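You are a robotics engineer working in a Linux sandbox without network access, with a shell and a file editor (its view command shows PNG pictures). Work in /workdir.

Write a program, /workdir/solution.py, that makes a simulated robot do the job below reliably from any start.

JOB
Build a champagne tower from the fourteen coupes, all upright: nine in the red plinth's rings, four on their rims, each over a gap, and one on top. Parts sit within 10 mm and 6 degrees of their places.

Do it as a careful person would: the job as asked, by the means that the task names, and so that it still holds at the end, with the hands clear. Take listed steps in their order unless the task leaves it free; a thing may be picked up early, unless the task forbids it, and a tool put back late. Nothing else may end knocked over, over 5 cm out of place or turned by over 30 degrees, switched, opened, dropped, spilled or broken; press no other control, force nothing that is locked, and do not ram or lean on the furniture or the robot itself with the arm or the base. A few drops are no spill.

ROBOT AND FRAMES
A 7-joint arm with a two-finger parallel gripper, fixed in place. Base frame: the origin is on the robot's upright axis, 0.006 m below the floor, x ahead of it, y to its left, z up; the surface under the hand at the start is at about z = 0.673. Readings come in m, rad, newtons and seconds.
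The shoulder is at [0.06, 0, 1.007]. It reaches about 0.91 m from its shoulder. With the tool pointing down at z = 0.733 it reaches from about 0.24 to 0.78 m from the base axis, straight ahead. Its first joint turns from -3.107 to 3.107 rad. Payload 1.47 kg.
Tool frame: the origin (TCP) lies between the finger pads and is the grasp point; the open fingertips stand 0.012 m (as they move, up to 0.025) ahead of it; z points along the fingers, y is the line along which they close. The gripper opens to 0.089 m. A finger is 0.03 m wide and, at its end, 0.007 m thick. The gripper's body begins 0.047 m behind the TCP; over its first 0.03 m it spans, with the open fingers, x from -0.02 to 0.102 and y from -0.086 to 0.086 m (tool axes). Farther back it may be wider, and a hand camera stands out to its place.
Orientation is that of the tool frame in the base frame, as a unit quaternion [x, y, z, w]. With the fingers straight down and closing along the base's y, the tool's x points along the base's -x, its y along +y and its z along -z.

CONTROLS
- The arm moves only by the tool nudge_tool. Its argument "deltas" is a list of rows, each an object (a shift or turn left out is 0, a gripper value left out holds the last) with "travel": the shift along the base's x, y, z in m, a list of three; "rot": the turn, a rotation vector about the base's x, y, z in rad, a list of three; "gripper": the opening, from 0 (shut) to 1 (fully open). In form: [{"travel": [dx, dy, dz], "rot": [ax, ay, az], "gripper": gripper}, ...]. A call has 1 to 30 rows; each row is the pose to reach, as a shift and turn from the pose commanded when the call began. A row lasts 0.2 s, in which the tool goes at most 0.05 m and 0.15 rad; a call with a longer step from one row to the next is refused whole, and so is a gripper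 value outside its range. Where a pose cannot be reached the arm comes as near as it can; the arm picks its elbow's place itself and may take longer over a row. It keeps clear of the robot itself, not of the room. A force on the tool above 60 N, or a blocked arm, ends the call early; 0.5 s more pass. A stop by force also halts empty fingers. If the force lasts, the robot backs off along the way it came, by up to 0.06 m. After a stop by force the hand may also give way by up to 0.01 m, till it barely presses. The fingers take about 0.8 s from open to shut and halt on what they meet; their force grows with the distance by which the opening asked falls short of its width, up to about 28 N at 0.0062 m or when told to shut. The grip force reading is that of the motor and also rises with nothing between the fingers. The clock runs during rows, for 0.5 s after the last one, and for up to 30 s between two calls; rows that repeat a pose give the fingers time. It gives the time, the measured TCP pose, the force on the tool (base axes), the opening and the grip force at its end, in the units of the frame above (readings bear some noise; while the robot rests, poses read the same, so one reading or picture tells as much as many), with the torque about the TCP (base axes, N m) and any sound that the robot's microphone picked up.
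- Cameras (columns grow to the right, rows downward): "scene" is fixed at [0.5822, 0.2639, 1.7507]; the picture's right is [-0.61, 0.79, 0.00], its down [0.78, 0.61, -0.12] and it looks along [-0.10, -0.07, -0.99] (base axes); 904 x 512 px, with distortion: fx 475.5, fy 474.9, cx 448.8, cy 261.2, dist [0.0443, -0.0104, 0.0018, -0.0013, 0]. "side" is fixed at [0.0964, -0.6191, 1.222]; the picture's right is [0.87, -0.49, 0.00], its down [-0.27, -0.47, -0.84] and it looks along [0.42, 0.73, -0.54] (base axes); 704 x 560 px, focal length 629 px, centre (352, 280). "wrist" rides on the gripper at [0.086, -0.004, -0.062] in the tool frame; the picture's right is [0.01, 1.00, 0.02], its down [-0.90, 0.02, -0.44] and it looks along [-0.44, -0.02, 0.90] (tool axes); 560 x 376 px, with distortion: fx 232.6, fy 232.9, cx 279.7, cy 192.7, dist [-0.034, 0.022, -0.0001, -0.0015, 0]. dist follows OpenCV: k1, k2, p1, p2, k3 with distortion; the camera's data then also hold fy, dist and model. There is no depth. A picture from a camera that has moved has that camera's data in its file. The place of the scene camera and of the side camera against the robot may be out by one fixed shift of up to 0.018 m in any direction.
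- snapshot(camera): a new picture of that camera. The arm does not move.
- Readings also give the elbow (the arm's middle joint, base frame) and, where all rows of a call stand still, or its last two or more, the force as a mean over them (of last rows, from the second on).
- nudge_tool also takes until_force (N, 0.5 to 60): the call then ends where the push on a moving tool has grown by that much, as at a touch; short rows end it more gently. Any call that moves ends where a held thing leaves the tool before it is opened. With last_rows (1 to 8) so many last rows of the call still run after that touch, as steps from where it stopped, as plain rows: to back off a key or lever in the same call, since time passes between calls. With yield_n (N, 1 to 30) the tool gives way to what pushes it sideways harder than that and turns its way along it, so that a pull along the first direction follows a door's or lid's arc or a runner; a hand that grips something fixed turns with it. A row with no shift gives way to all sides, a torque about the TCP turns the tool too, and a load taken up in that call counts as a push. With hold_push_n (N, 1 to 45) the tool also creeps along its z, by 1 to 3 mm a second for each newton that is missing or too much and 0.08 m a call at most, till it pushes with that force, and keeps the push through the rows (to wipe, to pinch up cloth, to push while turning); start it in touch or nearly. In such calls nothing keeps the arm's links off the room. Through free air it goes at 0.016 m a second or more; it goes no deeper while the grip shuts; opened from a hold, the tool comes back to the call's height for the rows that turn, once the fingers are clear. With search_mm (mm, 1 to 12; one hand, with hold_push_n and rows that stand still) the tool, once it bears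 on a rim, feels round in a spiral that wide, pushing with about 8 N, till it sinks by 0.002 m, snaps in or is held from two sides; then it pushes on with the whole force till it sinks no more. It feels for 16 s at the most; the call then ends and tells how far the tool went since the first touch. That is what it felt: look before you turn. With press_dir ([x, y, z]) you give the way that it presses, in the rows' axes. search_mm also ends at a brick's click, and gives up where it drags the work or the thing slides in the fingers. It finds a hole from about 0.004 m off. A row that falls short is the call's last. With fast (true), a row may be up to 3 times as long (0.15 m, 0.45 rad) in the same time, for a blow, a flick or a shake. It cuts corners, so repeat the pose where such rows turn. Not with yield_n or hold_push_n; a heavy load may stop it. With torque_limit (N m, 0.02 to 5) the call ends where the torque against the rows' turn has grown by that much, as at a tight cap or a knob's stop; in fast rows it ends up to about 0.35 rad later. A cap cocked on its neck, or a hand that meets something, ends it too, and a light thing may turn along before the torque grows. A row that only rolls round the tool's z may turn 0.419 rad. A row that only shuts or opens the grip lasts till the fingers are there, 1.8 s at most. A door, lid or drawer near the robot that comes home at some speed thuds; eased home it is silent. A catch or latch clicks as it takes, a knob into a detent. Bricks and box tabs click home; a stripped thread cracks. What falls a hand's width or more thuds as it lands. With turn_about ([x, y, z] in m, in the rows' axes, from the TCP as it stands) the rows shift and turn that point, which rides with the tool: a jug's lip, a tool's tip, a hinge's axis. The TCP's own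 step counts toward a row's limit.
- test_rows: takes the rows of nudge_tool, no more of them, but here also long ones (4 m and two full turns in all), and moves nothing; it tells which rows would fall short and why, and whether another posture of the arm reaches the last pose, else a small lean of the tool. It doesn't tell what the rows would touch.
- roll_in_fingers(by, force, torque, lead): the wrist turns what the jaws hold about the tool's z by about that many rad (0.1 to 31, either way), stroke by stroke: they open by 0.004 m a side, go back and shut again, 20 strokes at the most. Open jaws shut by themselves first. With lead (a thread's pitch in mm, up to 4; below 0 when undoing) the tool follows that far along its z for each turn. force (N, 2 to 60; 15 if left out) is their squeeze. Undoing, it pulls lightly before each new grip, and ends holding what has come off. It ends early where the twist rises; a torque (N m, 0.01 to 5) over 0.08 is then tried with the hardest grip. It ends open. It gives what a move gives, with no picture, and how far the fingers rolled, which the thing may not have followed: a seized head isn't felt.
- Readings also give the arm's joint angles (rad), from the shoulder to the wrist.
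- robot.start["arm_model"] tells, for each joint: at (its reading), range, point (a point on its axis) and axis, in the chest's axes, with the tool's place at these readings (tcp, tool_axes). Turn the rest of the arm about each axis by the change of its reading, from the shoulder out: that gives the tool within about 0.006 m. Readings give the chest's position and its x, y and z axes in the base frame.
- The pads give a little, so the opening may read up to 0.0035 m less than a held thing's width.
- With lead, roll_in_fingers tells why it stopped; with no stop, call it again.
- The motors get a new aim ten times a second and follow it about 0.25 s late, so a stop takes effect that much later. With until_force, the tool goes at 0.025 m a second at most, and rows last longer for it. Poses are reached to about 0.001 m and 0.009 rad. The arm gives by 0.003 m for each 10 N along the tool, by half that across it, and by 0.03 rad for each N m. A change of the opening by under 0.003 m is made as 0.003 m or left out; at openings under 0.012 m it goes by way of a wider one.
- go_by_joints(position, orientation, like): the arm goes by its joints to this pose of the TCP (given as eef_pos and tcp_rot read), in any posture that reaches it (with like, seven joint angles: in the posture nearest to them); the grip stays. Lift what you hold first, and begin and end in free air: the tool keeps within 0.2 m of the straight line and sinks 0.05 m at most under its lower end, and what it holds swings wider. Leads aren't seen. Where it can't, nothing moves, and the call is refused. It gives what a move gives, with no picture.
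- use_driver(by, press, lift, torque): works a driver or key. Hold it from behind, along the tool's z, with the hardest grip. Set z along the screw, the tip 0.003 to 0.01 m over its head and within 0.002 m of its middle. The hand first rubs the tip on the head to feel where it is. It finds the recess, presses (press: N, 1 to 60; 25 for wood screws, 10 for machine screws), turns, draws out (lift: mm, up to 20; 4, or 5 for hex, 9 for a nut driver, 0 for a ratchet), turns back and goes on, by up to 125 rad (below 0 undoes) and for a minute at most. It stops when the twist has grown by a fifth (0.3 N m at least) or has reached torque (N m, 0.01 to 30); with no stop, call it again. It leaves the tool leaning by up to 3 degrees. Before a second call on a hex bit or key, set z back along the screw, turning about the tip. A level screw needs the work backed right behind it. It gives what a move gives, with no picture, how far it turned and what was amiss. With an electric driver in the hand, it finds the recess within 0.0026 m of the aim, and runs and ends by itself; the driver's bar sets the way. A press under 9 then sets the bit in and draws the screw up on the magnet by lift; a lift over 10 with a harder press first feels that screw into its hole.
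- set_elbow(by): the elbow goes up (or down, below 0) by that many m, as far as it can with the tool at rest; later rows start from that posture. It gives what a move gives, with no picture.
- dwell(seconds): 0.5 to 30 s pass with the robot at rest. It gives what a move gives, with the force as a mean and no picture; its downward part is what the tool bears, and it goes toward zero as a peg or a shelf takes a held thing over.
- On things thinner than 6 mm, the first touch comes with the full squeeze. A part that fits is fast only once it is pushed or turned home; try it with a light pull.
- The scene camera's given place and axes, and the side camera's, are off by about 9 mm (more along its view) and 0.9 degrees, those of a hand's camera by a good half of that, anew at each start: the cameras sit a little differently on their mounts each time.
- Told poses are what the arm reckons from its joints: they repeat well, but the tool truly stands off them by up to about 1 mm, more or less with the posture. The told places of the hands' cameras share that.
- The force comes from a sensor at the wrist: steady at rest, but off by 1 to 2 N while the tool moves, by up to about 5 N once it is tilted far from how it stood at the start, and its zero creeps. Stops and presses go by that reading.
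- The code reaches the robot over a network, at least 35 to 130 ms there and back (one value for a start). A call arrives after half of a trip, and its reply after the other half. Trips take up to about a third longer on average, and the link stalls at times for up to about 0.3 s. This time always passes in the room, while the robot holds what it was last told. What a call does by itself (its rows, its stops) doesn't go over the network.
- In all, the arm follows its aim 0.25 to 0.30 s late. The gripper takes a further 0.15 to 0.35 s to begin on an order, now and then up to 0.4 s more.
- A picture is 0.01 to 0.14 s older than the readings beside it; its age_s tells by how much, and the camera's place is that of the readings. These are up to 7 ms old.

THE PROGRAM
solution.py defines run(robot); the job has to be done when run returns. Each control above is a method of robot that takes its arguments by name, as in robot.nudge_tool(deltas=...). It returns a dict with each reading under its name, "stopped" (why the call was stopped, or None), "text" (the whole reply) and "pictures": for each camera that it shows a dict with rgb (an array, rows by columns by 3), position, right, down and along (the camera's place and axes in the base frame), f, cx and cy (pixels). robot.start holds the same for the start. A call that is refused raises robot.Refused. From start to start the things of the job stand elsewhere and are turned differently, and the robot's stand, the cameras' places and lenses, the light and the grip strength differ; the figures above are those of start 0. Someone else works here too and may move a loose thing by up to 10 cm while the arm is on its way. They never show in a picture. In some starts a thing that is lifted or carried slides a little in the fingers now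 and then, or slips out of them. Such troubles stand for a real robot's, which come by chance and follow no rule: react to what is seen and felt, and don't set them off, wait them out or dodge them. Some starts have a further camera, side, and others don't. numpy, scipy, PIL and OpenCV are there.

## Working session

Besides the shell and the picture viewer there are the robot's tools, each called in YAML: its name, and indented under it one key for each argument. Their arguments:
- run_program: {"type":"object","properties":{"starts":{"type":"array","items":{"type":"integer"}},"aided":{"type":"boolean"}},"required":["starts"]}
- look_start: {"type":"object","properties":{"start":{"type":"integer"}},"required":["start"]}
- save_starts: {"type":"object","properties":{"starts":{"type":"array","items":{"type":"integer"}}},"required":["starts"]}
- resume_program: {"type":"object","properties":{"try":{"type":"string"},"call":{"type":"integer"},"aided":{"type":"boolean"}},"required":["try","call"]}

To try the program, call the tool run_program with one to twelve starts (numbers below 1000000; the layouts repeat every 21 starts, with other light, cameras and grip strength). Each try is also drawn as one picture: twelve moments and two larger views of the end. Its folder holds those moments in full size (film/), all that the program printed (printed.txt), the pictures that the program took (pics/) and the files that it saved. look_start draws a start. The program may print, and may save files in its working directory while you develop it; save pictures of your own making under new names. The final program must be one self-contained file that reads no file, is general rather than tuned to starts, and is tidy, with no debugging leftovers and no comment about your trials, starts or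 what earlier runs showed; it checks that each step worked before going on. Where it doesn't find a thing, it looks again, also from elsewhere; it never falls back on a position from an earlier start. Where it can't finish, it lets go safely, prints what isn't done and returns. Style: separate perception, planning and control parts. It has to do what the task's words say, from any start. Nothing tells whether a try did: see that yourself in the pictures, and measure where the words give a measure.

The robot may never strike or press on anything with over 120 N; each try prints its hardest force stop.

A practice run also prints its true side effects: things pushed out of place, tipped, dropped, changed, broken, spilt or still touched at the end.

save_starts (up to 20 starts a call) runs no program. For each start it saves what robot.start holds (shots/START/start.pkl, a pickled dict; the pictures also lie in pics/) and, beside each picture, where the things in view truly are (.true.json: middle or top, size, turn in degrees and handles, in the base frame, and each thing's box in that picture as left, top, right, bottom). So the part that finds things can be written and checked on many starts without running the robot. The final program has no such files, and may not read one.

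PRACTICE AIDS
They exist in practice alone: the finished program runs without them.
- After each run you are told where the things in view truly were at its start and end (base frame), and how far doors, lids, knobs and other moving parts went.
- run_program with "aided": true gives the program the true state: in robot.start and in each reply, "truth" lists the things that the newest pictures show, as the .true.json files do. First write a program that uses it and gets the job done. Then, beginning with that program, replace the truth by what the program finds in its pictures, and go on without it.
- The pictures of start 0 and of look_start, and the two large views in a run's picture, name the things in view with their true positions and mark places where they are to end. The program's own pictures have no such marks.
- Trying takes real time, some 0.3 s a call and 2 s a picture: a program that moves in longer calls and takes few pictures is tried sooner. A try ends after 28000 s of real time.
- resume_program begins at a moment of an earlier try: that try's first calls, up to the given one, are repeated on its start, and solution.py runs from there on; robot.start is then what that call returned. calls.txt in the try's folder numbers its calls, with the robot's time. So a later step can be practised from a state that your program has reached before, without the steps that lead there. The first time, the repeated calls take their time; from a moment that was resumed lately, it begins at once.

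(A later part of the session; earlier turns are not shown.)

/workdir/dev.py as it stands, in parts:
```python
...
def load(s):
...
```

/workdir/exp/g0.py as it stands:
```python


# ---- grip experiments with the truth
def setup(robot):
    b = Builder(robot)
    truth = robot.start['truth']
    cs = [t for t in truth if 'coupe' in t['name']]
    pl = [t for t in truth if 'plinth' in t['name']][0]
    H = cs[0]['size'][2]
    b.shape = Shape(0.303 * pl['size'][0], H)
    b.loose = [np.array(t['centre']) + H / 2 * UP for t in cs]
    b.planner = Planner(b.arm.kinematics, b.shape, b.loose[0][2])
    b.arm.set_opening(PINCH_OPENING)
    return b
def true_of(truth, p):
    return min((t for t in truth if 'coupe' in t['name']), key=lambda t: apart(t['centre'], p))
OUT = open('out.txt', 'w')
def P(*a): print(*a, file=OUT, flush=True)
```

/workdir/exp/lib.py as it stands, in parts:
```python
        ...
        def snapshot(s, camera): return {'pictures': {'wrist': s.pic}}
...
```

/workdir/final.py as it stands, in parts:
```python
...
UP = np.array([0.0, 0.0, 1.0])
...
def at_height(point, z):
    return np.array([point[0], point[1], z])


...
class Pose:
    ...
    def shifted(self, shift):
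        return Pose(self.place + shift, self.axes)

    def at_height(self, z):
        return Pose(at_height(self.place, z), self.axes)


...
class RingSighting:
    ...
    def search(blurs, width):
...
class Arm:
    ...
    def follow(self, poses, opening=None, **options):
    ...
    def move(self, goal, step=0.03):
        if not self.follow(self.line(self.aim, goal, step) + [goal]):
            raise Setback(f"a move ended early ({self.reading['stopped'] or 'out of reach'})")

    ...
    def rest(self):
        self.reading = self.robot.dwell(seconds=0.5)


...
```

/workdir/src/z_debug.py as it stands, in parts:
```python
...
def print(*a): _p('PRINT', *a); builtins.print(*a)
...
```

run_program:
  starts: [0,2,5,15,19,10]
  aided: true

```text
start 0: the program ran to its end; ended at 630 s after 411 calls; force stops 0; side effects: none; picture: runs/013_start0/film.png
truly, at the start (base frame, m): red plinth middle [0.541, 0.144, 0.681], turned -68.0 degrees; champagne coupe middle [0.367, 0.434, 0.721], turned 71.0 degrees; champagne coupe middle [0.333, -0.001, 0.721], turned 6.0 degrees; champagne coupe middle [0.663, 0.522, 0.721], turned 85.0 degrees; champagne coupe middle [0.348, -0.276, 0.721], turned 10.0 degrees; champagne coupe middle [0.562, 0.392, 0.721], turned 117.0 degrees; champagne coupe middle [0.554, -0.035, 0.721], turned -92.0 degrees; champagne coupe middle [0.411, 0.567, 0.721], turned -172.0 degrees; champagne coupe middle [0.343, -0.139, 0.721], turned -160.0 degrees; champagne coupe middle [0.351, 0.294, 0.721], turned 108.0 degrees; champagne coupe middle [0.442, -0.121, 0.721], turned 21.0 degrees; champagne coupe middle [0.696, 0.356, 0.721], turned 76.0 degrees; champagne coupe middle [0.765, -0.005, 0.721], turned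 167.0 degrees; champagne coupe middle [0.537, 0.538, 0.721], turned 163.0 degrees; champagne coupe middle [0.468, -0.291, 0.721], turned -67.0 degrees
truly, at the end (base frame, m): red plinth middle [0.541, 0.144, 0.681], turned -68.0 degrees; champagne coupe middle [0.56, 0.193, 0.831], turned 39.0 degrees; champagne coupe middle [0.501, 0.046, 0.736], turned 42.0 degrees; champagne coupe middle [0.638, 0.104, 0.736], turned 57.0 degrees; champagne coupe middle [0.492, 0.164, 0.831], turned 75.0 degrees; champagne coupe middle [0.541, 0.144, 0.736], turned 71.0 degrees; champagne coupe middle [0.512, 0.212, 0.736], turned -11.0 degrees; champagne coupe middle [0.444, 0.184, 0.736], turned 124.0 degrees; champagne coupe middle [0.54, 0.143, 0.926], turned -115.0 degrees; champagne coupe middle [0.472, 0.115, 0.736], turned 77.0 degrees; champagne coupe middle [0.589, 0.125, 0.831], turned 56.0 degrees; champagne coupe middle [0.608, 0.173, 0.736], turned -25.0 degrees; champagne coupe middle [0.579, 0.241, 0.736], turned 103.0 degrees; champagne coupe middle [0.569, 0.076, 0.736], turned 36.0 degrees; champagne coupe middle [0.52, 0.096, 0.831], turned -18.0 degrees
Looking again: the fingers did not close on the bowl's wall.
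The tower stands.

start 2: the program ran to its end; ended at 510 s after 353 calls; force stops 0; side effects: none; picture: runs/013_start2/film.png
truly, at the start (base frame, m): red plinth middle [0.529, 0.39, 0.62], turned 114.0 degrees; champagne coupe middle [0.103, 0.337, 0.656], turned -119.0 degrees; champagne coupe middle [0.369, 0.098, 0.656], turned -122.0 degrees; champagne coupe middle [0.204, 0.385, 0.656], turned 34.0 degrees; champagne coupe middle [0.478, 0.147, 0.656], turned -33.0 degrees; champagne coupe middle [0.318, 0.452, 0.656], turned -16.0 degrees; champagne coupe middle [0.478, 0.003, 0.656], turned 95.0 degrees; champagne coupe middle [0.218, 0.244, 0.656], turned 173.0 degrees; champagne coupe middle [0.569, -0.093, 0.656], turned -176.0 degrees; champagne coupe middle [0.405, 0.61, 0.656], turned -47.0 degrees; champagne coupe middle [0.554, 0.096, 0.656], turned -51.0 degrees; champagne coupe middle [0.122, 0.637, 0.656], turned -34.0 degrees; champagne coupe middle [0.636, 0.147, 0.656], turned 71.0 degrees; champagne coupe middle [0.135, 0.5, 0.656], turned -127.0 degrees; champagne coupe middle [0.411, 0.242, 0.656], turned 151.0 degrees
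truly, at the end (base frame, m): red plinth middle [0.529, 0.39, 0.62], turned 114.0 degrees; champagne coupe middle [0.513, 0.344, 0.758], turned -167.0 degrees; champagne coupe middle [0.53, 0.391, 0.846], turned -98.0 degrees; champagne coupe middle [0.578, 0.374, 0.758], turned -27.0 degrees; champagne coupe middle [0.53, 0.39, 0.671], turned -5.0 degrees; champagne coupe middle [0.625, 0.354, 0.671], turned -95.0 degrees; champagne coupe middle [0.548, 0.438, 0.758], turned -171.0 degrees; champagne coupe middle [0.483, 0.409, 0.758], turned 161.0 degrees; champagne coupe middle [0.465, 0.362, 0.671], turned -126.0 degrees; champagne coupe middle [0.565, 0.486, 0.671], turned -63.0 degrees; champagne coupe middle [0.435, 0.426, 0.671], turned -12.0 degrees; champagne coupe middle [0.561, 0.326, 0.671], turned -46.0 degrees; champagne coupe middle [0.5, 0.456, 0.671], turned 132.0 degrees; champagne coupe middle [0.495, 0.295, 0.671], turned -172.0 degrees; champagne coupe middle [0.594, 0.421, 0.671], turned -142.0 degrees
The tower stands.

start 5: the program ran to its end; ended at 597 s after 370 calls; force stops 0; side effects: none; picture: runs/013_start5/film.png
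truly, at the start (base frame, m): red plinth middle [0.609, 0.253, 0.832], turned 98.0 degrees; champagne coupe middle [0.431, 0.562, 0.877], turned -109.0 degrees; champagne coupe middle [0.365, 0.084, 0.877], turned 165.0 degrees; champagne coupe middle [0.384, 0.379, 0.877], turned 136.0 degrees; champagne coupe middle [0.691, 0.036, 0.877], turned 110.0 degrees; champagne coupe middle [0.588, 0.482, 0.877], turned -162.0 degrees; champagne coupe middle [0.583, -0.003, 0.877], turned -68.0 degrees; champagne coupe middle [0.275, 0.261, 0.877], turned 89.0 degrees; champagne coupe middle [0.313, -0.133, 0.877], turned 22.0 degrees; champagne coupe middle [0.254, 0.596, 0.877], turned 18.0 degrees; champagne coupe middle [0.446, -0.148, 0.877], turned 78.0 degrees; champagne coupe middle [0.578, 0.602, 0.877], turned -77.0 degrees; champagne coupe middle [0.728, -0.119, 0.877], turned -167.0 degrees; champagne coupe middle [0.31, 0.724, 0.877], turned -87.0 degrees; champagne coupe middle [0.362, -0.332, 0.877], turned 83.0 degrees
truly, at the end (base frame, m): red plinth middle [0.609, 0.253, 0.832], turned 98.0 degrees; champagne coupe middle [0.621, 0.164, 0.895], turned -119.0 degrees; champagne coupe middle [0.609, 0.253, 1.108], turned -166.0 degrees; champagne coupe middle [0.522, 0.241, 0.895], turned 154.0 degrees; champagne coupe middle [0.598, 0.341, 0.895], turned 136.0 degrees; champagne coupe middle [0.709, 0.177, 0.895], turned 179.0 degrees; champagne coupe middle [0.51, 0.329, 0.895], turned -29.0 degrees; champagne coupe middle [0.564, 0.192, 1.001], turned 148.0 degrees; champagne coupe middle [0.66, 0.214, 1.001], turned 28.0 degrees; champagne coupe middle [0.533, 0.153, 0.895], turned 24.0 degrees; champagne coupe middle [0.551, 0.3, 1.001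], turned 152.0 degrees; champagne coupe middle [0.686, 0.352, 0.895], turned -95.0 degrees; champagne coupe middle [0.609, 0.253, 0.895], turned -94.0 degrees; champagne coupe middle [0.697, 0.264, 0.895], turned -134.0 degrees; champagne coupe middle [0.648, 0.303, 1.001], turned 137.0 degrees
The tower stands.

start 15: the program ran to its end; ended at 532 s after 359 calls; force stops 0; side effects: none; picture: runs/013_start15/film.png
truly, at the start (base frame, m): red plinth middle [0.571, 0.158, 0.647], turned -82.0 degrees; champagne coupe middle [0.388, 0.328, 0.685], turned 99.0 degrees; champagne coupe middle [0.423, -0.034, 0.685], turned 16.0 degrees; champagne coupe middle [0.493, 0.329, 0.685], turned 6.0 degrees; champagne coupe middle [0.565, -0.048, 0.685], turned -85.0 degrees; champagne coupe middle [0.657, 0.366, 0.685], turned -175.0 degrees; champagne coupe middle [0.743, -0.014, 0.685], turned 107.0 degrees; champagne coupe middle [0.401, 0.534, 0.685], turned 64.0 degrees; champagne coupe middle [0.448, -0.156, 0.685], turned 128.0 degrees; champagne coupe middle [0.46, 0.414, 0.685], turned -3.0 degrees; champagne coupe middle [0.554, -0.167, 0.685], turned -75.0 degrees; champagne coupe middle [0.657, 0.515, 0.685], turned -11.0 degrees; champagne coupe middle [0.672, -0.214, 0.685], turned -83.0 degrees; champagne coupe middle [0.531, 0.621, 0.685], turned -8.0 degrees; champagne coupe middle [0.538, -0.298, 0.685], turned -164.0 degrees
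truly, at the end (base frame, m): red plinth middle [0.571, 0.158, 0.647], turned -82.0 degrees; champagne coupe middle [0.492, 0.146, 0.7], turned 40.0 degrees; champagne coupe middle [0.504, 0.066, 0.7], turned 29.0 degrees; champagne coupe middle [0.572, 0.158, 0.7], turned -62.0 degrees; champagne coupe middle [0.584, 0.078, 0.7], turned -72.0 degrees; champagne coupe middle [0.663, 0.09, 0.7], turned 155.0 degrees; champagne coupe middle [0.561, 0.237, 0.7], turned -167.0 degrees; champagne coupe middle [0.618, 0.124, 0.791], turned 47.0 degrees; champagne coupe middle [0.572, 0.159, 0.882], turned 169.0 degrees; champagne coupe middle [0.48, 0.227, 0.7], turned -21.0 degrees; champagne coupe middle [0.537, 0.112, 0.791], turned -43.0 degrees; champagne coupe middle [0.639, 0.25, 0.7], turned -49.0 degrees; champagne coupe middle [0.603, 0.205, 0.791], turned -82.0 degrees; champagne coupe middle [0.65, 0.17, 0.7], turned -44.0 degrees; champagne coupe middle [0.526, 0.192, 0.791], turned -109.0 degrees
The tower stands.

start 19: the program ran to its end; ended at 665 s after 424 calls; force stops 0; side effects: none; picture: runs/013_start19/film.png
truly, at the start (base frame, m): red plinth middle [0.431, 0.109, 0.856], turned -47.0 degrees; champagne coupe middle [0.093, 0.234, 0.902], turned -39.0 degrees; champagne coupe middle [0.528, -0.144, 0.902], turned -154.0 degrees; champagne coupe middle [0.521, 0.408, 0.902], turned 139.0 degrees; champagne coupe middle [0.884, -0.064, 0.902], turned -81.0 degrees; champagne coupe middle [0.186, 0.174, 0.902], turned 46.0 degrees; champagne coupe middle [0.685, 0.0, 0.902], turned 129.0 degrees; champagne coupe middle [0.258, 0.316, 0.902], turned -153.0 degrees; champagne coupe middle [0.58, -0.275, 0.902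], turned -141.0 degrees; champagne coupe middle [0.192, 0.526, 0.902], turned -53.0 degrees; champagne coupe middle [0.694, -0.188, 0.902], turned 130.0 degrees; champagne coupe middle [0.351, 0.46, 0.902], turned -169.0 degrees; champagne coupe middle [0.681, 0.216, 0.902], turned -170.0 degrees; champagne coupe middle [0.024, 0.409, 0.902], turned 140.0 degrees; champagne coupe middle [0.779, -0.265, 0.902], turned 94.0 degrees
truly, at the end (base frame, m): red plinth middle [0.431, 0.109, 0.856], turned -47.0 degrees; champagne coupe middle [0.434, 0.176, 1.031], turned -93.0 degrees; champagne coupe middle [0.363, 0.046, 0.92], turned -119.0 degrees; champagne coupe middle [0.431, 0.109, 0.92], turned 34.0 degrees; champagne coupe middle [0.563, 0.103, 0.92], turned -72.0 degrees; champagne coupe middle [0.367, 0.177, 0.92], turned 63.0 degrees; champagne coupe middle [0.494, 0.039, 0.92], turned -137.0 degrees; champagne coupe middle [0.428, 0.042, 1.031], turned 153.0 degrees; champagne coupe middle [0.498, 0.106, 1.031], turned -102.0 degrees; champagne coupe middle [0.365, 0.112, 1.031], turned -109.0 degrees; champagne coupe middle [0.425, -0.024, 0.92], turned -177.0 degrees; champagne coupe middle [0.298, 0.115, 0.92], turned 160.0 degrees; champagne coupe middle [0.436, 0.241, 0.92], turned -176.0 degrees; champagne coupe middle [0.431, 0.109, 1.141], turned 60.0 degrees; champagne coupe middle [0.501, 0.171, 0.92], turned 154.0 degrees
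Looking again: a move ended early (stopped in row 8: the held thing left the tool; the commanded pose is now the measured one).
Looking again: the fingers did not close on the bowl's wall.
The tower stands.

start 10: the program ran to its end; ended at 526 s after 354 calls; force stops 0; side effects: none; picture: runs/013_start10/film.png
truly, at the start (base frame, m): red plinth middle [0.535, 0.001, 0.742], turned -170.0 degrees; champagne coupe middle [0.34, 0.093, 0.781], turned 27.0 degrees; champagne coupe middle [0.41, -0.204, 0.781], turned 168.0 degrees; champagne coupe middle [0.649, 0.339, 0.781], turned 148.0 degrees; champagne coupe middle [0.335, -0.119, 0.781], turned -103.0 degrees; champagne coupe middle [0.383, 0.476, 0.781], turned -55.0 degrees; champagne coupe middle [0.562, -0.193, 0.781], turned -94.0 degrees; champagne coupe middle [0.238, 0.33, 0.781], turned 78.0 degrees; champagne coupe middle [0.381, -0.364, 0.781], turned -45.0 degrees; champagne coupe middle [0.287, 0.204, 0.781], turned -113.0 degrees; champagne coupe middle [0.472, -0.336, 0.781], turned 58.0 degrees; champagne coupe middle [0.548, 0.248, 0.781], turned 110.0 degrees; champagne coupe middle [0.639, -0.316, 0.781], turned -52.0 degrees; champagne coupe middle [0.24, 0.429, 0.781], turned 2.0 degrees; champagne coupe middle [0.601, -0.427, 0.781], turned 31.0 degrees
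truly, at the end (base frame, m): red plinth middle [0.535, 0.001, 0.742], turned -170.0 degrees; champagne coupe middle [0.524, 0.072, 0.797], turned 17.0 degrees; champagne coupe middle [0.477, -0.08, 0.797], turned -170.0 degrees; champagne coupe middle [0.618, -0.056, 0.797], turned 23.0 degrees; champagne coupe middle [0.465, -0.01, 0.797], turned -80.0 degrees; champagne coupe middle [0.453, 0.06, 0.797], turned -98.0 degrees; champagne coupe middle [0.605, 0.014, 0.797], turned -70.0 degrees; champagne coupe middle [0.493, 0.03, 0.89], turned 23.0 degrees; champagne coupe middle [0.564, 0.042, 0.89], turned 8.0 degrees; champagne coupe middle [0.534, 0.001, 0.984], turned -154.0 degrees; champagne coupe middle [0.576, -0.028, 0.89], turned 96.0 degrees; champagne coupe middle [0.547, -0.068, 0.797], turned 77.0 degrees; champagne coupe middle [0.535, 0.002, 0.797], turned -73.0 degrees; champagne coupe middle [0.506, -0.04, 0.89], turned -70.0 degrees; champagne coupe middle [0.594, 0.084, 0.797], turned -9.0 degrees
The tower stands.
```

```bash
cd /workdir; cat > sumr.sh <<'E'
#!/bin/bash
n=${1:-$(ls /workdir/runs | tail -1 | cut -d_ -f1)}
for d in $(ls -dv /workdir/runs/${n}_*); do echo "== $(basename $d)"; grep -E 'PRINT|REFUSED|RESULT|END|heard|left the tool' $d/out.txt | sed -E 's/\. (nudge|go_by).* op / op /' | cut -c1-170; done
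E
chmod +x sumr.sh; ./sumr.sh
```

```text
== 013_start0
 231  356.7 PRINT Looking again: the fingers did not close on the bowl's wall.
 408  626.2 PRINT The tower stands.
 410  629.5 END real 597
 410  629.5 RESULT 14 H 0.0955/0.0950 off [3, 2, 2, 1, 0, 2, 2, 2, 3, 1, 2, 1, 2, 1] tilt 0
== 013_start2
 350  507.3 PRINT The tower stands.
 352  510.2 END real 522
 352  510.2 RESULT 14 H 0.0875/0.0870 off [3, 1, 1, 3, 1, 2, 3, 3, 3, 2, 1, 3, 2, 2] tilt 0
== 013_start5
 282  448.9 REFUSED go_by_joints it found no way there; nothing moved {'position': [0.3146718216667763, -0.17213206020361357, 0.9884188842671898], 'orientation': [0.96084
 367  593.3 PRINT The tower stands.
 369  596.7 END real 567
 369  596.7 RESULT 14 H 0.1070/0.1070 off [2, 1, 2, 3, 1, 2, 2, 2, 3, 14, 13, 3, 2, 0] tilt 0
== 013_start10
 351  522.7 PRINT The tower stands.
 353  525.9 END real 525
 353  525.9 RESULT 14 H 0.0940/0.0940 off [2, 2, 3, 0, 1, 3, 2, 2, 3, 1, 2, 1, 1, 1] tilt 0
== 013_start15
 356  529.1 PRINT The tower stands.
 358  532.2 END real 514
 358  532.2 RESULT 14 H 0.0910/0.0910 off [2, 1, 2, 2, 1, 1, 2, 1, 2, 1, 0, 2, 3, 1] tilt 0
== 013_start19
  75  109.2    op 0.0 q [-0.2, 0.5, -0.1, 1.2, -0.1, 0.7, 0.1] stopped in row 8: the held thing left the tool; the commanded pose is now the measured one 
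  75  109.2 PRINT Looking again: a move ended early (stopped in row 8: the held thing left the tool; the commanded pose is now the measured one).
 285  449.5 PRINT Looking again: the fingers did not close on the bowl's wall.
 421  661.0 PRINT The tower stands.
 423  664.5 END real 637
 423  664.5 RESULT 14 H 0.1105/0.1100 off [3, 0, 3, 2, 0, 1, 2, 3, 1, 2, 1, 2, 2, 1] tilt 0
```

```bash
cd /workdir && cat > lg.sh <<'E'
#!/bin/bash
awk -v a=$2 -v b=$3 '$1>=a && $1<=b' /workdir/runs/$1/out.txt | sed -E 's/stopped in row ([0-9]+): the force on the tool changed.*/TOUCH r\1/; s/; the commanded.*//; s/, /,/g; s/ +/ /g' | cut -c1-${4:-170}
E
chmod +x lg.sh; ./lg.sh 013_start0 226 231; echo; ./lg.sh 013_start19 64 77;  ./lg.sh 013_start19 281 285; echo; ./lg.sh 013_start5 250 370 | grep -E 'CHOOSE|0.015|TOUCH'; cat > exp/moved.py <<'E'
import sys, pickle, numpy as np
d = pickle.load(open('/workdir/runs/' + sys.argv[1] + '/log.pkl', 'rb')); prev = None
for e in d['log']:
    cs = [t for t in e['truth'] if 'coupe' in t['name'] or 'plinth' in t['name']]
    if prev is not None:
        for t in cs:
            c = np.array(t['centre']); dist = np.linalg.norm(prev - c, axis=1)
            if dist.min() > 0.0025 and (np.linalg.norm(c + [0, 0, 0.05] - e['eef_pos']) > 0.07): print(e['n'], t['name'][-6:], t['centre'], 'tilt', t['tilt'], 'from nearest %.0f' % (1000 * dist.min()), 'tcp', e['eef_pos'])
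    now = np.array([t['centre'] for t in cs]); prev = now if prev is None else np.vstack([prev, now])
E
python3 exp/moved.py 013_start5; python3 exp/moved.py 013_start19
```

```text
 226 348.9 . nudge [0.4619,0.1503,0.8392] F [-0.2,0.7,-0.9] op 0.0199 q [0.5,0.1,-0.1,2.4,-0.1,0.7,0.2] 
 227 350.9 . go_by [0.3761,0.5568,0.8227] F [0.1,0.0,-0.2] op 0.0199 q [1.1,0.7,-0.0,1.5,-0.1,0.9,-0.8] 
 229 352.0 stand 1 0.012 [1.5,0.6,0.0] sup 0.60 true-est [1.1,-0.2,-0.5] tilt 0
 229 352.0 found 1 [0.15,0.1]
 230 355.2 . nudge 3.0 [0.378,0.5568,0.7765] F [-0.4,0.3,-0.2] op 0.0199 q [1.1,0.8,0.0,1.5,-0.1,0.8,-0.8] 
 231 356.7 . nudge [0.3779,0.5566,0.7761] F [-0.6,0.3,-0.3] op 0.0 q [1.1,0.8,0.0,1.5,-0.1,0.8,-0.8] 
 231 356.7 PRINT Looking again: the fingers did not close on the bowl's wall.

 64 92.8 stand 1 0.009 [-0.6,-1.2,0.0] sup 0.70 true-est [0.0,0.4,-0.5] tilt 0
 64 92.8 stand 1 0.009 [-0.9,4.5,0.0] sup 0.53 true-est [0.3,-5.3,-7.5] tilt 0
 65 95.0 . nudge [0.5488,0.1446,1.034] F [-0.3,-0.4,0.8] op 0.0147 q [0.1,-0.3,0.2,2.5,-0.3,0.1,0.4] 
 66 95.0 stand 1 0.015 [-0.3,-0.3,0.0] sup 0.68 true-est [-0.3,-0.5,-0.5] tilt 0
 66 95.0 CHOOSE 1 [778.3,-264.7,957.4] -> [499.8,172.6,975.8] lean 40 side 1 tw 0 cost 0.78
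 67 96.7 . nudge [0.5489,0.1446,1.0342] F [-0.1,-0.3,0.8] op 0.0201 q [0.1,-0.3,0.2,2.5,-0.3,0.1,0.4] 
 68 99.0 . go_by [0.7878,-0.2242,1.0155] F [-0.3,-0.1,0.7] op 0.0195 q [-0.2,0.6,-0.1,1.4,-0.1,0.5,0.1] 
 70 100.1 stand 1 0.012 [0.3,0.0,0.0] sup 0.65 true-est [0.4,-0.3,-0.1] tilt 0
 70 100.1 found 1 [0.32,0.17]
 71 103.8 . nudge 3.0 [0.7878,-0.2243,0.9607] F [-0.9,-0.1,0.9] op 0.0195 q [-0.2,0.6,-0.1,1.5,-0.1,0.3,0.2] 
 72 105.3 . nudge [0.7879,-0.2241,0.9611] F [-0.6,0.1,0.6] op 0.0096 q [-0.2,0.6,-0.1,1.5,-0.1,0.3,0.2] 
 73 107.0 . nudge [0.7879,-0.2245,0.9758] F [-0.7,-0.2,-0.9] op 0.0096 q [-0.2,0.6,-0.1,1.5,-0.1,0.4,0.2] 
 74 107.0 held moved [0.8,0.2,-0.4] turned 0.5 tilt 0.7 sup 0.63 true-est [0.4,0.9,0.5] tilt 0
 75 109.2 . nudge [0.7877,-0.224,1.1034] F [-0.5,-0.2,1.5] op 0.0 q [-0.2,0.5,-0.1,1.2,-0.1,0.7,0.1] stopped in row 8: the held thing left the tool
 75 109.2 PRINT Looking again: a move ended early (stopped in row 8: the held thing left the tool
 77 112.4 . nudge [0.7874,-0.2238,1.1631] F [-0.4,0.1,0.3] op 0.0 q [-0.2,0.6,-0.1,1.0,-0.1,0.9,0.1] 
 281 443.2 . go_by [0.5701,-0.2346,1.0108] F [0.1,0.3,-0.3] op 0.0204 q [-0.4,0.3,-0.0,1.6,-0.0,1.2,-0.6] 
 283 444.3 stand 1 0.012 [0.3,0.6,0.0] sup 0.61 true-est [0.5,-0.1,-0.1] tilt 0
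 283 444.3 found 1 [0.14,0.13]
 284 447.8 . nudge 3.0 [0.5705,-0.2326,0.9613] F [0.1,0.4,0.0] op 0.0204 q [-0.4,0.3,-0.0,1.7,-0.0,1.1,-0.6] 
 285 449.5 . nudge [0.5707,-0.2329,0.9621] F [0.0,0.7,0.2] op 0.0 q [-0.4,0.3,-0.0,1.7,-0.0,1.1,-0.6] 
 285 449.5 PRINT Looking again: the fingers did not close on the bowl's wall.

 255 410.6 . nudge 1.8 [0.5446,0.1162,0.9538] F [0.0,0.4,0.1] op 0.0067 q [0.2,0.1,-0.0,2.0,0.1,1.1,-0.2] TOUCH r13
 261 416.9 stand 1 0.015 [0.6,-0.9,0.0] sup 0.47 true-est [-0.0,0.3,0.5] tilt 0
 261 416.9 CHOOSE 9 [360.0,-332.2,930.1] -> [647.2,302.7,1055.0] lean 15 side -1 tw 0 cost 0.13
 274 440.8 . nudge 1.8 [0.648,0.2653,1.0602] F [0.3,0.2,0.8] op 0.0072 q [0.4,0.4,0.0,1.4,-0.0,1.1,0.3] TOUCH r14
 280 447.1 stand 1 0.015 [0.6,0.0,0.0] sup 0.48 true-est [0.2,0.3,-0.5] tilt 0
 280 447.1 CHOOSE 10 [311.4,-132.5,930.1] -> [658.6,214.7,1055.0] lean 30 side -1 tw 40 cost 0.47
 297 483.0 . nudge 1.8 [0.6656,0.1768,1.0599] F [0.2,0.2,0.7] op 0.0083 q [0.3,0.1,-0.0,1.8,0.1,0.7,-0.1] TOUCH r14
 303 489.3 stand 1 0.015 [0.0,0.3,0.0] sup 0.53 true-est [0.4,-0.0,-0.5] tilt 0
 303 489.3 CHOOSE 11 [445.2,-148.2,930.1] -> [559.2,291.2,1055.0] lean 15 side 1 tw 0 cost 0.13
 319 519.6 . nudge 1.8 [0.527,0.3124,1.0603] F [-0.1,0.4,0.8] op 0.0072 q [0.5,0.1,0.0,1.7,0.0,1.1,-0.3] TOUCH r14
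 325 525.9 stand 1 0.015 [-0.6,0.3,0.0] sup 0.45 true-est [0.4,-0.5,-0.5] tilt 0
 325 525.9 CHOOSE 12 [273.2,260.7,930.1] -> [570.7,203.3,1055.0] lean 0 side 1 tw 0 cost 0.00
 341 556.1 . nudge 1.8 [0.534,0.1886,1.0606] F [0.3,0.5,0.5] op 0.0067 q [0.4,0.0,-0.1,1.8,0.0,1.3,-1.6] TOUCH r14
 347 562.4 stand 1 0.015 [0.0,0.0,0.0] sup 0.47 true-est [0.3,-0.3,-0.5] tilt 0
 347 562.4 CHOOSE 13 [363.4,83.8,930.1] -> [608.9,253.0,1162.0] lean 15 side 1 tw 0 cost 0.13
 361 586.9 . nudge 1.8 [0.5787,0.2775,1.1662] F [0.1,0.4,0.4] op 0.0077 q [0.4,0.2,0.0,1.3,0.0,1.4,-0.3] TOUCH r16
 367 593.3 stand 1 0.015 [-0.3,0.3,0.0] sup 0.49 true-est [0.4,-0.3,-0.5] tilt 0
362  coupe [0.564, 0.192, 1.001] tilt 0 from nearest 13 tcp [0.5787, 0.2775, 1.1662]
362  coupe [0.551, 0.3, 1.001] tilt 0 from nearest 11 tcp [0.5787, 0.2775, 1.1662]
80  coupe [0.839, -0.212, 0.902] tilt 0 from nearest 80 tcp [0.4067, 0.098, 1.1406]
290  coupe [0.553, -0.233, 0.902] tilt 0 from nearest 50 tcp [0.4344, 0.135, 1.1411]
```

View /workdir/runs/013_start5/film.png

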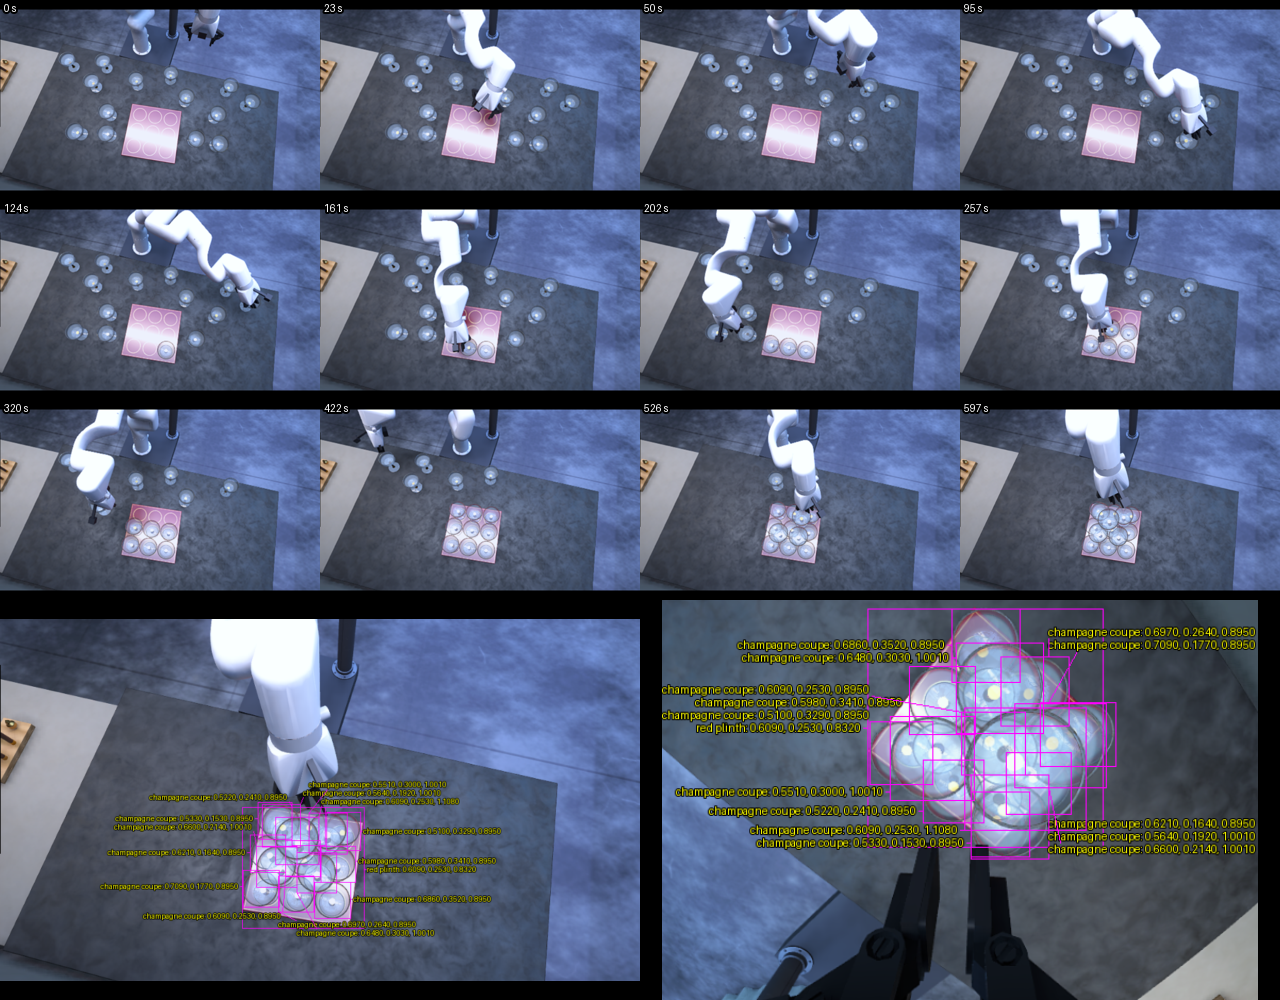

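```bash
cd /workdir && ./lg.sh 013_start5 357 363; cat > exp/g3.py <<'E'
def run(robot):
    class A(Arm):
        def __init__(s, robot): s.robot, s.reading = robot, robot.dwell(seconds=0.5); s.aim = s.pose
    arm = A(robot); robot.snapshot(camera='wrist')
    def show(tag):
        r = arm.reading
        print(tag, r['eef_pos'], r.get('mean force'), [(np.round((np.array(t['centre']) - [0.609, 0.253, 1.001]) * 1000).astype(int).tolist(), t['tilt']) for t in r['truth'] if 'coupe' in t['name'] and t['centre'][2] > 0.95])
    arm.rest(); show('start')
    arm.move(arm.aim.at_height(1.1695), 0.004); arm.rest(); show('near')
    for i in range(14):
        g = arm.aim.shifted(-0.0004 * UP); arm.follow([g] * 4); show(i)
E
cat final.py exp/g0.py exp/g3.py > solution.py
```

```text
 357 578.9 . nudge [0.3502,0.1211,1.1111] F [0.2,0.2,-0.4] op 0.0077 q [0.4,-0.8,0.1,2.3,-0.1,1.3,0.2] 
 358 581.1 . go_by [0.5788,0.2778,1.1952] F [0.3,0.5,-0.8] op 0.0077 q [0.5,0.3,0.0,1.1,0.0,1.5,-0.3] 
 360 582.3 held moved [0.2,-0.1,-0.4] turned 0.5 tilt 0.7 sup 0.48 true-est [0.1,0.7,-0.1] tilt 0
 360 582.3 plinth 1 [-0.4,0.0] sup 0.16 here 0.16 [608.5,253.0,841.0] 7.4 [[0.609,0.253,8.0]]
 361 586.9 . nudge 1.8 [0.5787,0.2775,1.1662] F [0.1,0.4,0.4] op 0.0077 q [0.4,0.2,0.0,1.3,0.0,1.4,-0.3] TOUCH r16
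 362 586.9 held moved [0.1,0.2,0.3] turned 0.4 tilt 0.3 sup 0.50 true-est [1.0,-0.1,-0.8] tilt 1
 362 586.9 plinth 1 [-11.6,86.4] sup 0.17 here 0.18 [597.3,339.4,841.0] 7.4 [[0.609,0.253,8.0]]
 363 589.4 . nudge [0.5788,0.2775,1.1663] F [0.3,0.3,0.3] op 0.0128 q [0.4,0.2,0.0,1.3,0.0,1.4,-0.3] 
```

resume_program:
  try: "013_start5"
  call: 360
  aided: true

```text
start 5: the program ran to its end; ended at 611 s after 19 calls; force stops 0; side effects: toast coupe2 is still touched; picture: runs/014_start5/film.png
truly, at the start (base frame, m): red plinth middle [0.609, 0.253, 0.832], turned 98.0 degrees; champagne coupe middle [0.431, 0.562, 0.877], turned -109.0 degrees; champagne coupe middle [0.365, 0.084, 0.877], turned 165.0 degrees; champagne coupe middle [0.384, 0.379, 0.877], turned 136.0 degrees; champagne coupe middle [0.691, 0.036, 0.877], turned 110.0 degrees; champagne coupe middle [0.588, 0.482, 0.877], turned -162.0 degrees; champagne coupe middle [0.583, -0.003, 0.877], turned -68.0 degrees; champagne coupe middle [0.275, 0.261, 0.877], turned 89.0 degrees; champagne coupe middle [0.313, -0.133, 0.877], turned 22.0 degrees; champagne coupe middle [0.254, 0.596, 0.877], turned 18.0 degrees; champagne coupe middle [0.446, -0.148, 0.877], turned 78.0 degrees; champagne coupe middle [0.578, 0.602, 0.877], turned -77.0 degrees; champagne coupe middle [0.728, -0.119, 0.877], turned -167.0 degrees; champagne coupe middle [0.31, 0.724, 0.877], turned -87.0 degrees; champagne coupe middle [0.362, -0.332, 0.877], turned 83.0 degrees
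truly, at the end (base frame, m): red plinth middle [0.609, 0.253, 0.832], turned 98.0 degrees; champagne coupe middle [0.621, 0.164, 0.895], turned -119.0 degrees; champagne coupe middle [0.61, 0.253, 1.108], turned -166.0 degrees; champagne coupe middle [0.522, 0.241, 0.895], turned 154.0 degrees; champagne coupe middle [0.598, 0.341, 0.895], turned 136.0 degrees; champagne coupe middle [0.709, 0.176, 0.895], turned 179.0 degrees; champagne coupe middle [0.51, 0.329, 0.895], turned -29.0 degrees; champagne coupe middle [0.562, 0.187, 1.001], turned 149.0 degrees; champagne coupe middle [0.659, 0.214, 1.001], turned 29.0 degrees; champagne coupe middle [0.533, 0.153, 0.895], turned 24.0 degrees; champagne coupe middle [0.549, 0.301, 1.001], turned 153.0 degrees; champagne coupe middle [0.686, 0.352, 0.895], turned -95.0 degrees; champagne coupe middle [0.609, 0.253, 0.895], turned -94.0 degrees; champagne coupe middle [0.697, 0.264, 0.895], turned -134.0 degrees; champagne coupe middle [0.648, 0.304, 1.001], turned 137.0 degrees
start [0.5789, 0.278, 1.1672] [0.1, 0.43, 0.34] [([1, 1, 108], 1), ([-39, -54, 0], 0), ([50, -38, 0], 0), ([-50, 38, 0], 0), ([39, 50, 0], 0)]
near [0.5791, 0.278, 1.1695] [0.21, 0.57, -0.57] [([1, 1, 110], 1), ([-39, -54, 0], 0), ([50, -38, 0], 0), ([-50, 38, 0], 0), ([39, 50, 0], 0)]
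0 [0.5791, 0.278, 1.1695] [0.22, 0.57, -0.59] [([1, 1, 110], 1), ([-39, -54, 0], 0), ([50, -38, 0], 0), ([-50, 38, 0], 0), ([39, 50, 0], 0)]
1 [0.579, 0.2779, 1.1689] [0.24, 0.57, -0.61] [([1, 1, 109], 1), ([-39, -54, 0], 0), ([50, -38, 0], 0), ([-50, 38, 0], 0), ([39, 50, 0], 0)]
2 [0.579, 0.2779, 1.169] [0.21, 0.55, -0.59] [([1, 1, 109], 1), ([-39, -54, 0], 0), ([50, -38, 0], 0), ([-50, 38, 0], 0), ([39, 50, 0], 0)]
3 [0.5791, 0.2779, 1.1675] [0.15, 0.37, -0.54] [([1, 1, 108], 1), ([-39, -54, 0], 0), ([50, -38, 0], 0), ([-50, 38, 0], 0), ([39, 50, 0], 0)]
4 [0.5791, 0.2779, 1.1675] [0.14, 0.36, -0.52] [([1, 1, 108], 1), ([-39, -54, 0], 0), ([50, -38, 0], 0), ([-50, 38, 0], 0), ([39, 50, 0], 0)]
5 [0.5791, 0.278, 1.1675] [0.13, 0.35, -0.48] [([1, 1, 108], 1), ([-39, -54, 0], 0), ([50, -38, 0], 0), ([-50, 38, 0], 0), ([39, 50, 0], 0)]
6 [0.579, 0.2779, 1.167] [0.19, 0.42, 0.92] [([1, 1, 108], 1), ([-40, -55, 0], 0), ([50, -38, 0], 0), ([-50, 39, 0], 0), ([39, 50, 0], 0)]
7 [0.5788, 0.2781, 1.1669] [0.13, 0.45, 1.6] [([1, 1, 108], 1), ([-40, -55, 0], 0), ([50, -38, 0], 0), ([-54, 43, 0], 0), ([39, 50, 0], 0)]
8 [0.5786, 0.278, 1.1669] [0.18, 0.5, 2.62] [([1, 0, 108], 1), ([-40, -55, 0], 0), ([50, -38, 0], 0), ([-54, 43, 1], 0), ([39, 50, 0], 0)]
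9 [0.5786, 0.278, 1.1668] [0.07, 0.49, 2.9] [([1, 0, 108], 1), ([-40, -55, 0], 0), ([50, -38, 0], 0), ([-54, 43, 1], 0), ([39, 50, 0], 0)]
10 [0.5785, 0.2778, 1.1663] [-0.17, 0.31, 3.34] [([1, 0, 107], 1), ([-47, -66, 0], 0), ([50, -39, 0], 0), ([-60, 48, 0], 0), ([39, 51, 0], 0)]
11 [0.5785, 0.2778, 1.1663] [-0.21, 0.3, 3.29] [([1, 0, 107], 1), ([-47, -66, 0], 0), ([50, -39, 0], 0), ([-60, 48, 0], 0), ([39, 51, 0], 0)]
12 [0.5785, 0.2778, 1.1662] [-0.2, 0.36, 3.78] [([1, 0, 107], 1), ([-47, -66, 0], 0), ([50, -39, 0], 0), ([-60, 48, 0], 0), ([39, 51, 0], 0)]
13 [0.5785, 0.2778, 1.1662] [-0.22, 0.33, 3.79] [([1, 0, 107], 1), ([-47, -66, 0], 0), ([50, -39, 0], 0), ([-60, 48, 0], 0), ([39, 51, 0], 0)]
```

```bash
cd /workdir && cat > exp/slides.py <<'E'
import sys, pickle, re, glob, numpy as np
from scipy.spatial.transform import Rotation
for run in sorted(glob.glob('/workdir/runs/%s_*' % sys.argv[1])):
    d = pickle.load(open(run + '/log.pkl', 'rb')); byn = {e['n']: e for e in d['log']}; mp, ma = d['mount']
    out, errs, sups, prev, lean = [], [], [], None, None
    for l in open(run + '/out.txt'):
        n = int(l.split()[0])
        if 'CHOOSE' in l: prev = None; lean = re.search(r'lean (\d+)', l)[1]; k = 0
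        if 'held moved' in l:
            e = byn[n]; p = e['pic']; A = np.column_stack([p[x] for x in ('right', 'down', 'along')]) @ ma.T; o = np.array(p['position']) - A @ mp
            t = min((t for t in e['truth'] if 'coupe' in t['name']), key=lambda t: np.linalg.norm(np.array(t['centre']) + [0, 0, 0.05] - o))
            c = (np.array(t['centre']) - o) @ A; k += 1
            if prev is not None and np.linalg.norm(c - prev) > 0.0017: out.append('%d(l%s,#%d):%s' % (n, lean, k, np.round((c - prev) * 1000).astype(int).tolist()))
            prev = c; errs.append(eval(re.search(r'true-est (\[.*?\])', l)[1])); sups.append(float(re.search(r'sup (\S+)', l)[1]))
    errs = np.array(errs)
    print(run.split('/')[-1], 'err z %.1f..%.1f xy<%.1f sup>%.2f' % (errs[:, 2].min(), errs[:, 2].max(), np.hypot(*errs.T[:2]).max(), min(sups)), ' '.join(out).replace(', ', ','))
E
python3 exp/slides.py 013; for s in 0 2 5 10 15 19; do echo $s "around max:" $(grep -h 'found 1 ' runs/013_start$s/out.txt | sed -E 's/.*\[([0-9.]+).*/\1/' | sort -r | head -4) "| stand min:" $(grep -hE 'stand 1 0.01[25]' runs/013_start$s/out.txt | sed -E 's/.*sup ([0-9.]+).*/\1/' | sort | head -3); grep -hE 'found [0-9]{2}' runs/013_start$s/out.txt | cut -c13- | tr -d ' '; grep -h ' cal ' runs/013_start$s/out.txt | tail -1; done; grep -E 'stand [0-9]{2}|plinth [0-9]{2}' runs/013_start19/out.txt | tail -15 | cut -c13-100
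```

```text
013_start0 err z -2.5..2.5 xy<1.7 sup>0.46 155(l0,#3):[0,0,5] 176(l0,#3):[-1,-2,4]
013_start10 err z -1.7..2.5 xy<2.3 sup>0.32 69(l0,#2):[-1,-2,0] 134(l0,#3):[0,-1,6] 175(l0,#2):[1,0,2]
013_start15 err z -0.2..1.6 xy<1.9 sup>0.51 111(l0,#2):[0,-1,2] 196(l0,#2):[0,-1,2] 239(l0,#2):[0,1,3] 260(l0,#2):[0,0,5]
013_start19 err z -2.2..1.8 xy<1.5 sup>0.47 57(l50,#2):[2,1,3] 119(l50,#2):[3,1,3] 348(l0,#2):[0,-1,2] 392(l0,#2):[-1,-1,1]
013_start2 err z -0.9..2.1 xy<2.1 sup>0.49 90(l0,#2):[2,-1,1] 237(l0,#2):[1,0,3] 258(l0,#2):[2,-1,0]
013_start5 err z -2.1..1.3 xy<2.0 sup>0.46 70(l40,#4):[2,0,3] 142(l15,#2):[2,0,2]
0 around max: 0.21 0.21 0.2 0.2 | stand min: 0.46 0.47 0.47
found17[0.5,0.49,0.49,0.49,0.49,0.48,0.48,0.46,0.46,0.46,0.46,0.46,0.44,0.41,0.12,0.11,0.09,0.09]
found14[0.5,0.48,0.48,0.47,0.46,0.44,0.13,0.12,0.12,0.11]
  33   34.6 cal 9 [540.1, 144.1, 689.7] 0.0727 [-2.5, -1.2, -0.6, -10.4, 4.9, -1.2, -0.8] 0.15
2 around max: 0.25 0.24 0.21 0.2 | stand min: 0.48 0.49 0.50
found17[0.59,0.58,0.57,0.56,0.55,0.54,0.54,0.54,0.53,0.53,0.52,0.52,0.52,0.49,0.12,0.12,0.11,0.11]
  33   33.9 cal 9 [530.4, 390.5, 627.3] 0.0702 [-1.0, 0.7, -0.6, -1.9, 0.3, -5.3, -1.7] 0.24
5 around max: 0.2 0.19 0.19 0.18 | stand min: 0.45 0.46 0.47
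found17[0.57,0.56,0.55,0.55,0.53,0.53,0.52,0.52,0.52,0.52,0.51,0.51,0.49,0.48,0.11,0.1,0.1,0.09]
  30   37.6 cal 9 [608.5, 253.0, 841.0] 0.0871 [0.2, 0.5, -11.3, -0.0, -4.4, 0.9, -0.9] 0.15
10 around max: 0.16 0.14 0.14 0.13 | stand min: 0.37 0.38 0.38
found17[0.46,0.46,0.43,0.42,0.4,0.4,0.39,0.39,0.38,0.37,0.36,0.36,0.34,0.33,0.1,0.08,0.08,0.07]
  33   34.1 cal 9 [534.4, 0.4, 749.7] 0.0696 [-4.7, 3.9, -0.9, -2.4, 2.1, 2.9, -1.1] 0.16
15 around max: 0.22 0.21 0.21 0.21 | stand min: 0.49 0.49 0.49
found17[0.61,0.61,0.6,0.59,0.58,0.58,0.57,0.55,0.54,0.54,0.54,0.54,0.52,0.51,0.12,0.11,0.1,0.09]
  33   35.8 cal 9 [570.6, 157.6, 654.0] 0.0791 [-1.9, -1.7, -1.0, 0.2, -0.7, 1.0, -0.7] 0.18
19 around max: 0.32 0.31 0.24 0.21 | stand min: 0.46 0.47 0.47
found13[0.61,0.61,0.6,0.58,0.57,0.57,0.57,0.55,0.53,0.53,0.51,0.47,0.45,0.39,0.13,0.12,0.12,0.11]
found10[0.62,0.61,0.61,0.61,0.59,0.59,0.58,0.58,0.56,0.56,0.56,0.51,0.48,0.14,0.13,0.12,0.11]
found10[0.59,0.58,0.57,0.56,0.55,0.14,0.13,0.11,0.1]
  33   34.0 cal 9 [430.9, 108.8, 865.3] 0.0922 [3.3, -2.2, 3.0, 0.5, 1.2, -1.5, 3.1] 0.14
plinth 10 [0.0, 0.0] sup 0.48 here 0.48 [430.9, 108.8, 865.3] 42.8 [[0.431, 0.109, 43.0]
stand 10 0.018 [-19.8, -19.8, 0.0] sup 0.00 true-est [19.9, 20.0, -221.5] tilt 0
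stand 10 0.018 [-13.2, -12.0, 0.0] sup 0.04 true-est [-53.2, 13.9, -111.0] tilt 0
stand 10 0.018 [-14.4, 7.5, 0.0] sup 0.03 true-est [-51.9, -4.8, -111.0] tilt 0
stand 10 0.018 [12.3, 9.3, 0.0] sup 0.04 true-est [54.1, -11.6, -111.0] tilt 0
stand 10 0.018 [0.0, -17.1, 0.0] sup 0.04 true-est [-3.4, -49.4, -111.0] tilt 0
stand 10 0.018 [-0.3, -0.3, 0.0] sup 0.48 true-est [0.3, -0.1, -0.5] tilt 0
stand 10 0.018 [1.8, -1.5, 0.0] sup 0.47 true-est [-0.6, -0.1, -0.5] tilt 0
stand 10 0.018 [-0.6, -0.6, 0.0] sup 0.49 true-est [0.0, -0.2, -0.5] tilt 0
stand 10 0.018 [-0.3, 0.0, 0.0] sup 0.49 true-est [0.2, -0.6, -0.5] tilt 0
stand 10 0.018 [0.3, 0.6, 0.0] sup 0.46 true-est [-0.2, -0.4, -0.5] tilt 0
stand 10 0.018 [-0.9, -0.6, 0.0] sup 0.50 true-est [0.2, -0.4, -0.5] tilt 0
stand 10 0.018 [-0.3, 1.2, 0.0] sup 0.49 true-est [0.0, -0.0, -0.5] tilt 0
stand 10 0.018 [0.0, 1.2, 0.0] sup 0.50 true-est [0.9, -0.2, -0.5] tilt 0
stand 10 0.018 [-1.2, -0.3, 0.0] sup 0.48 true-est [0.3, 0.2, -0.5] tilt 0
```

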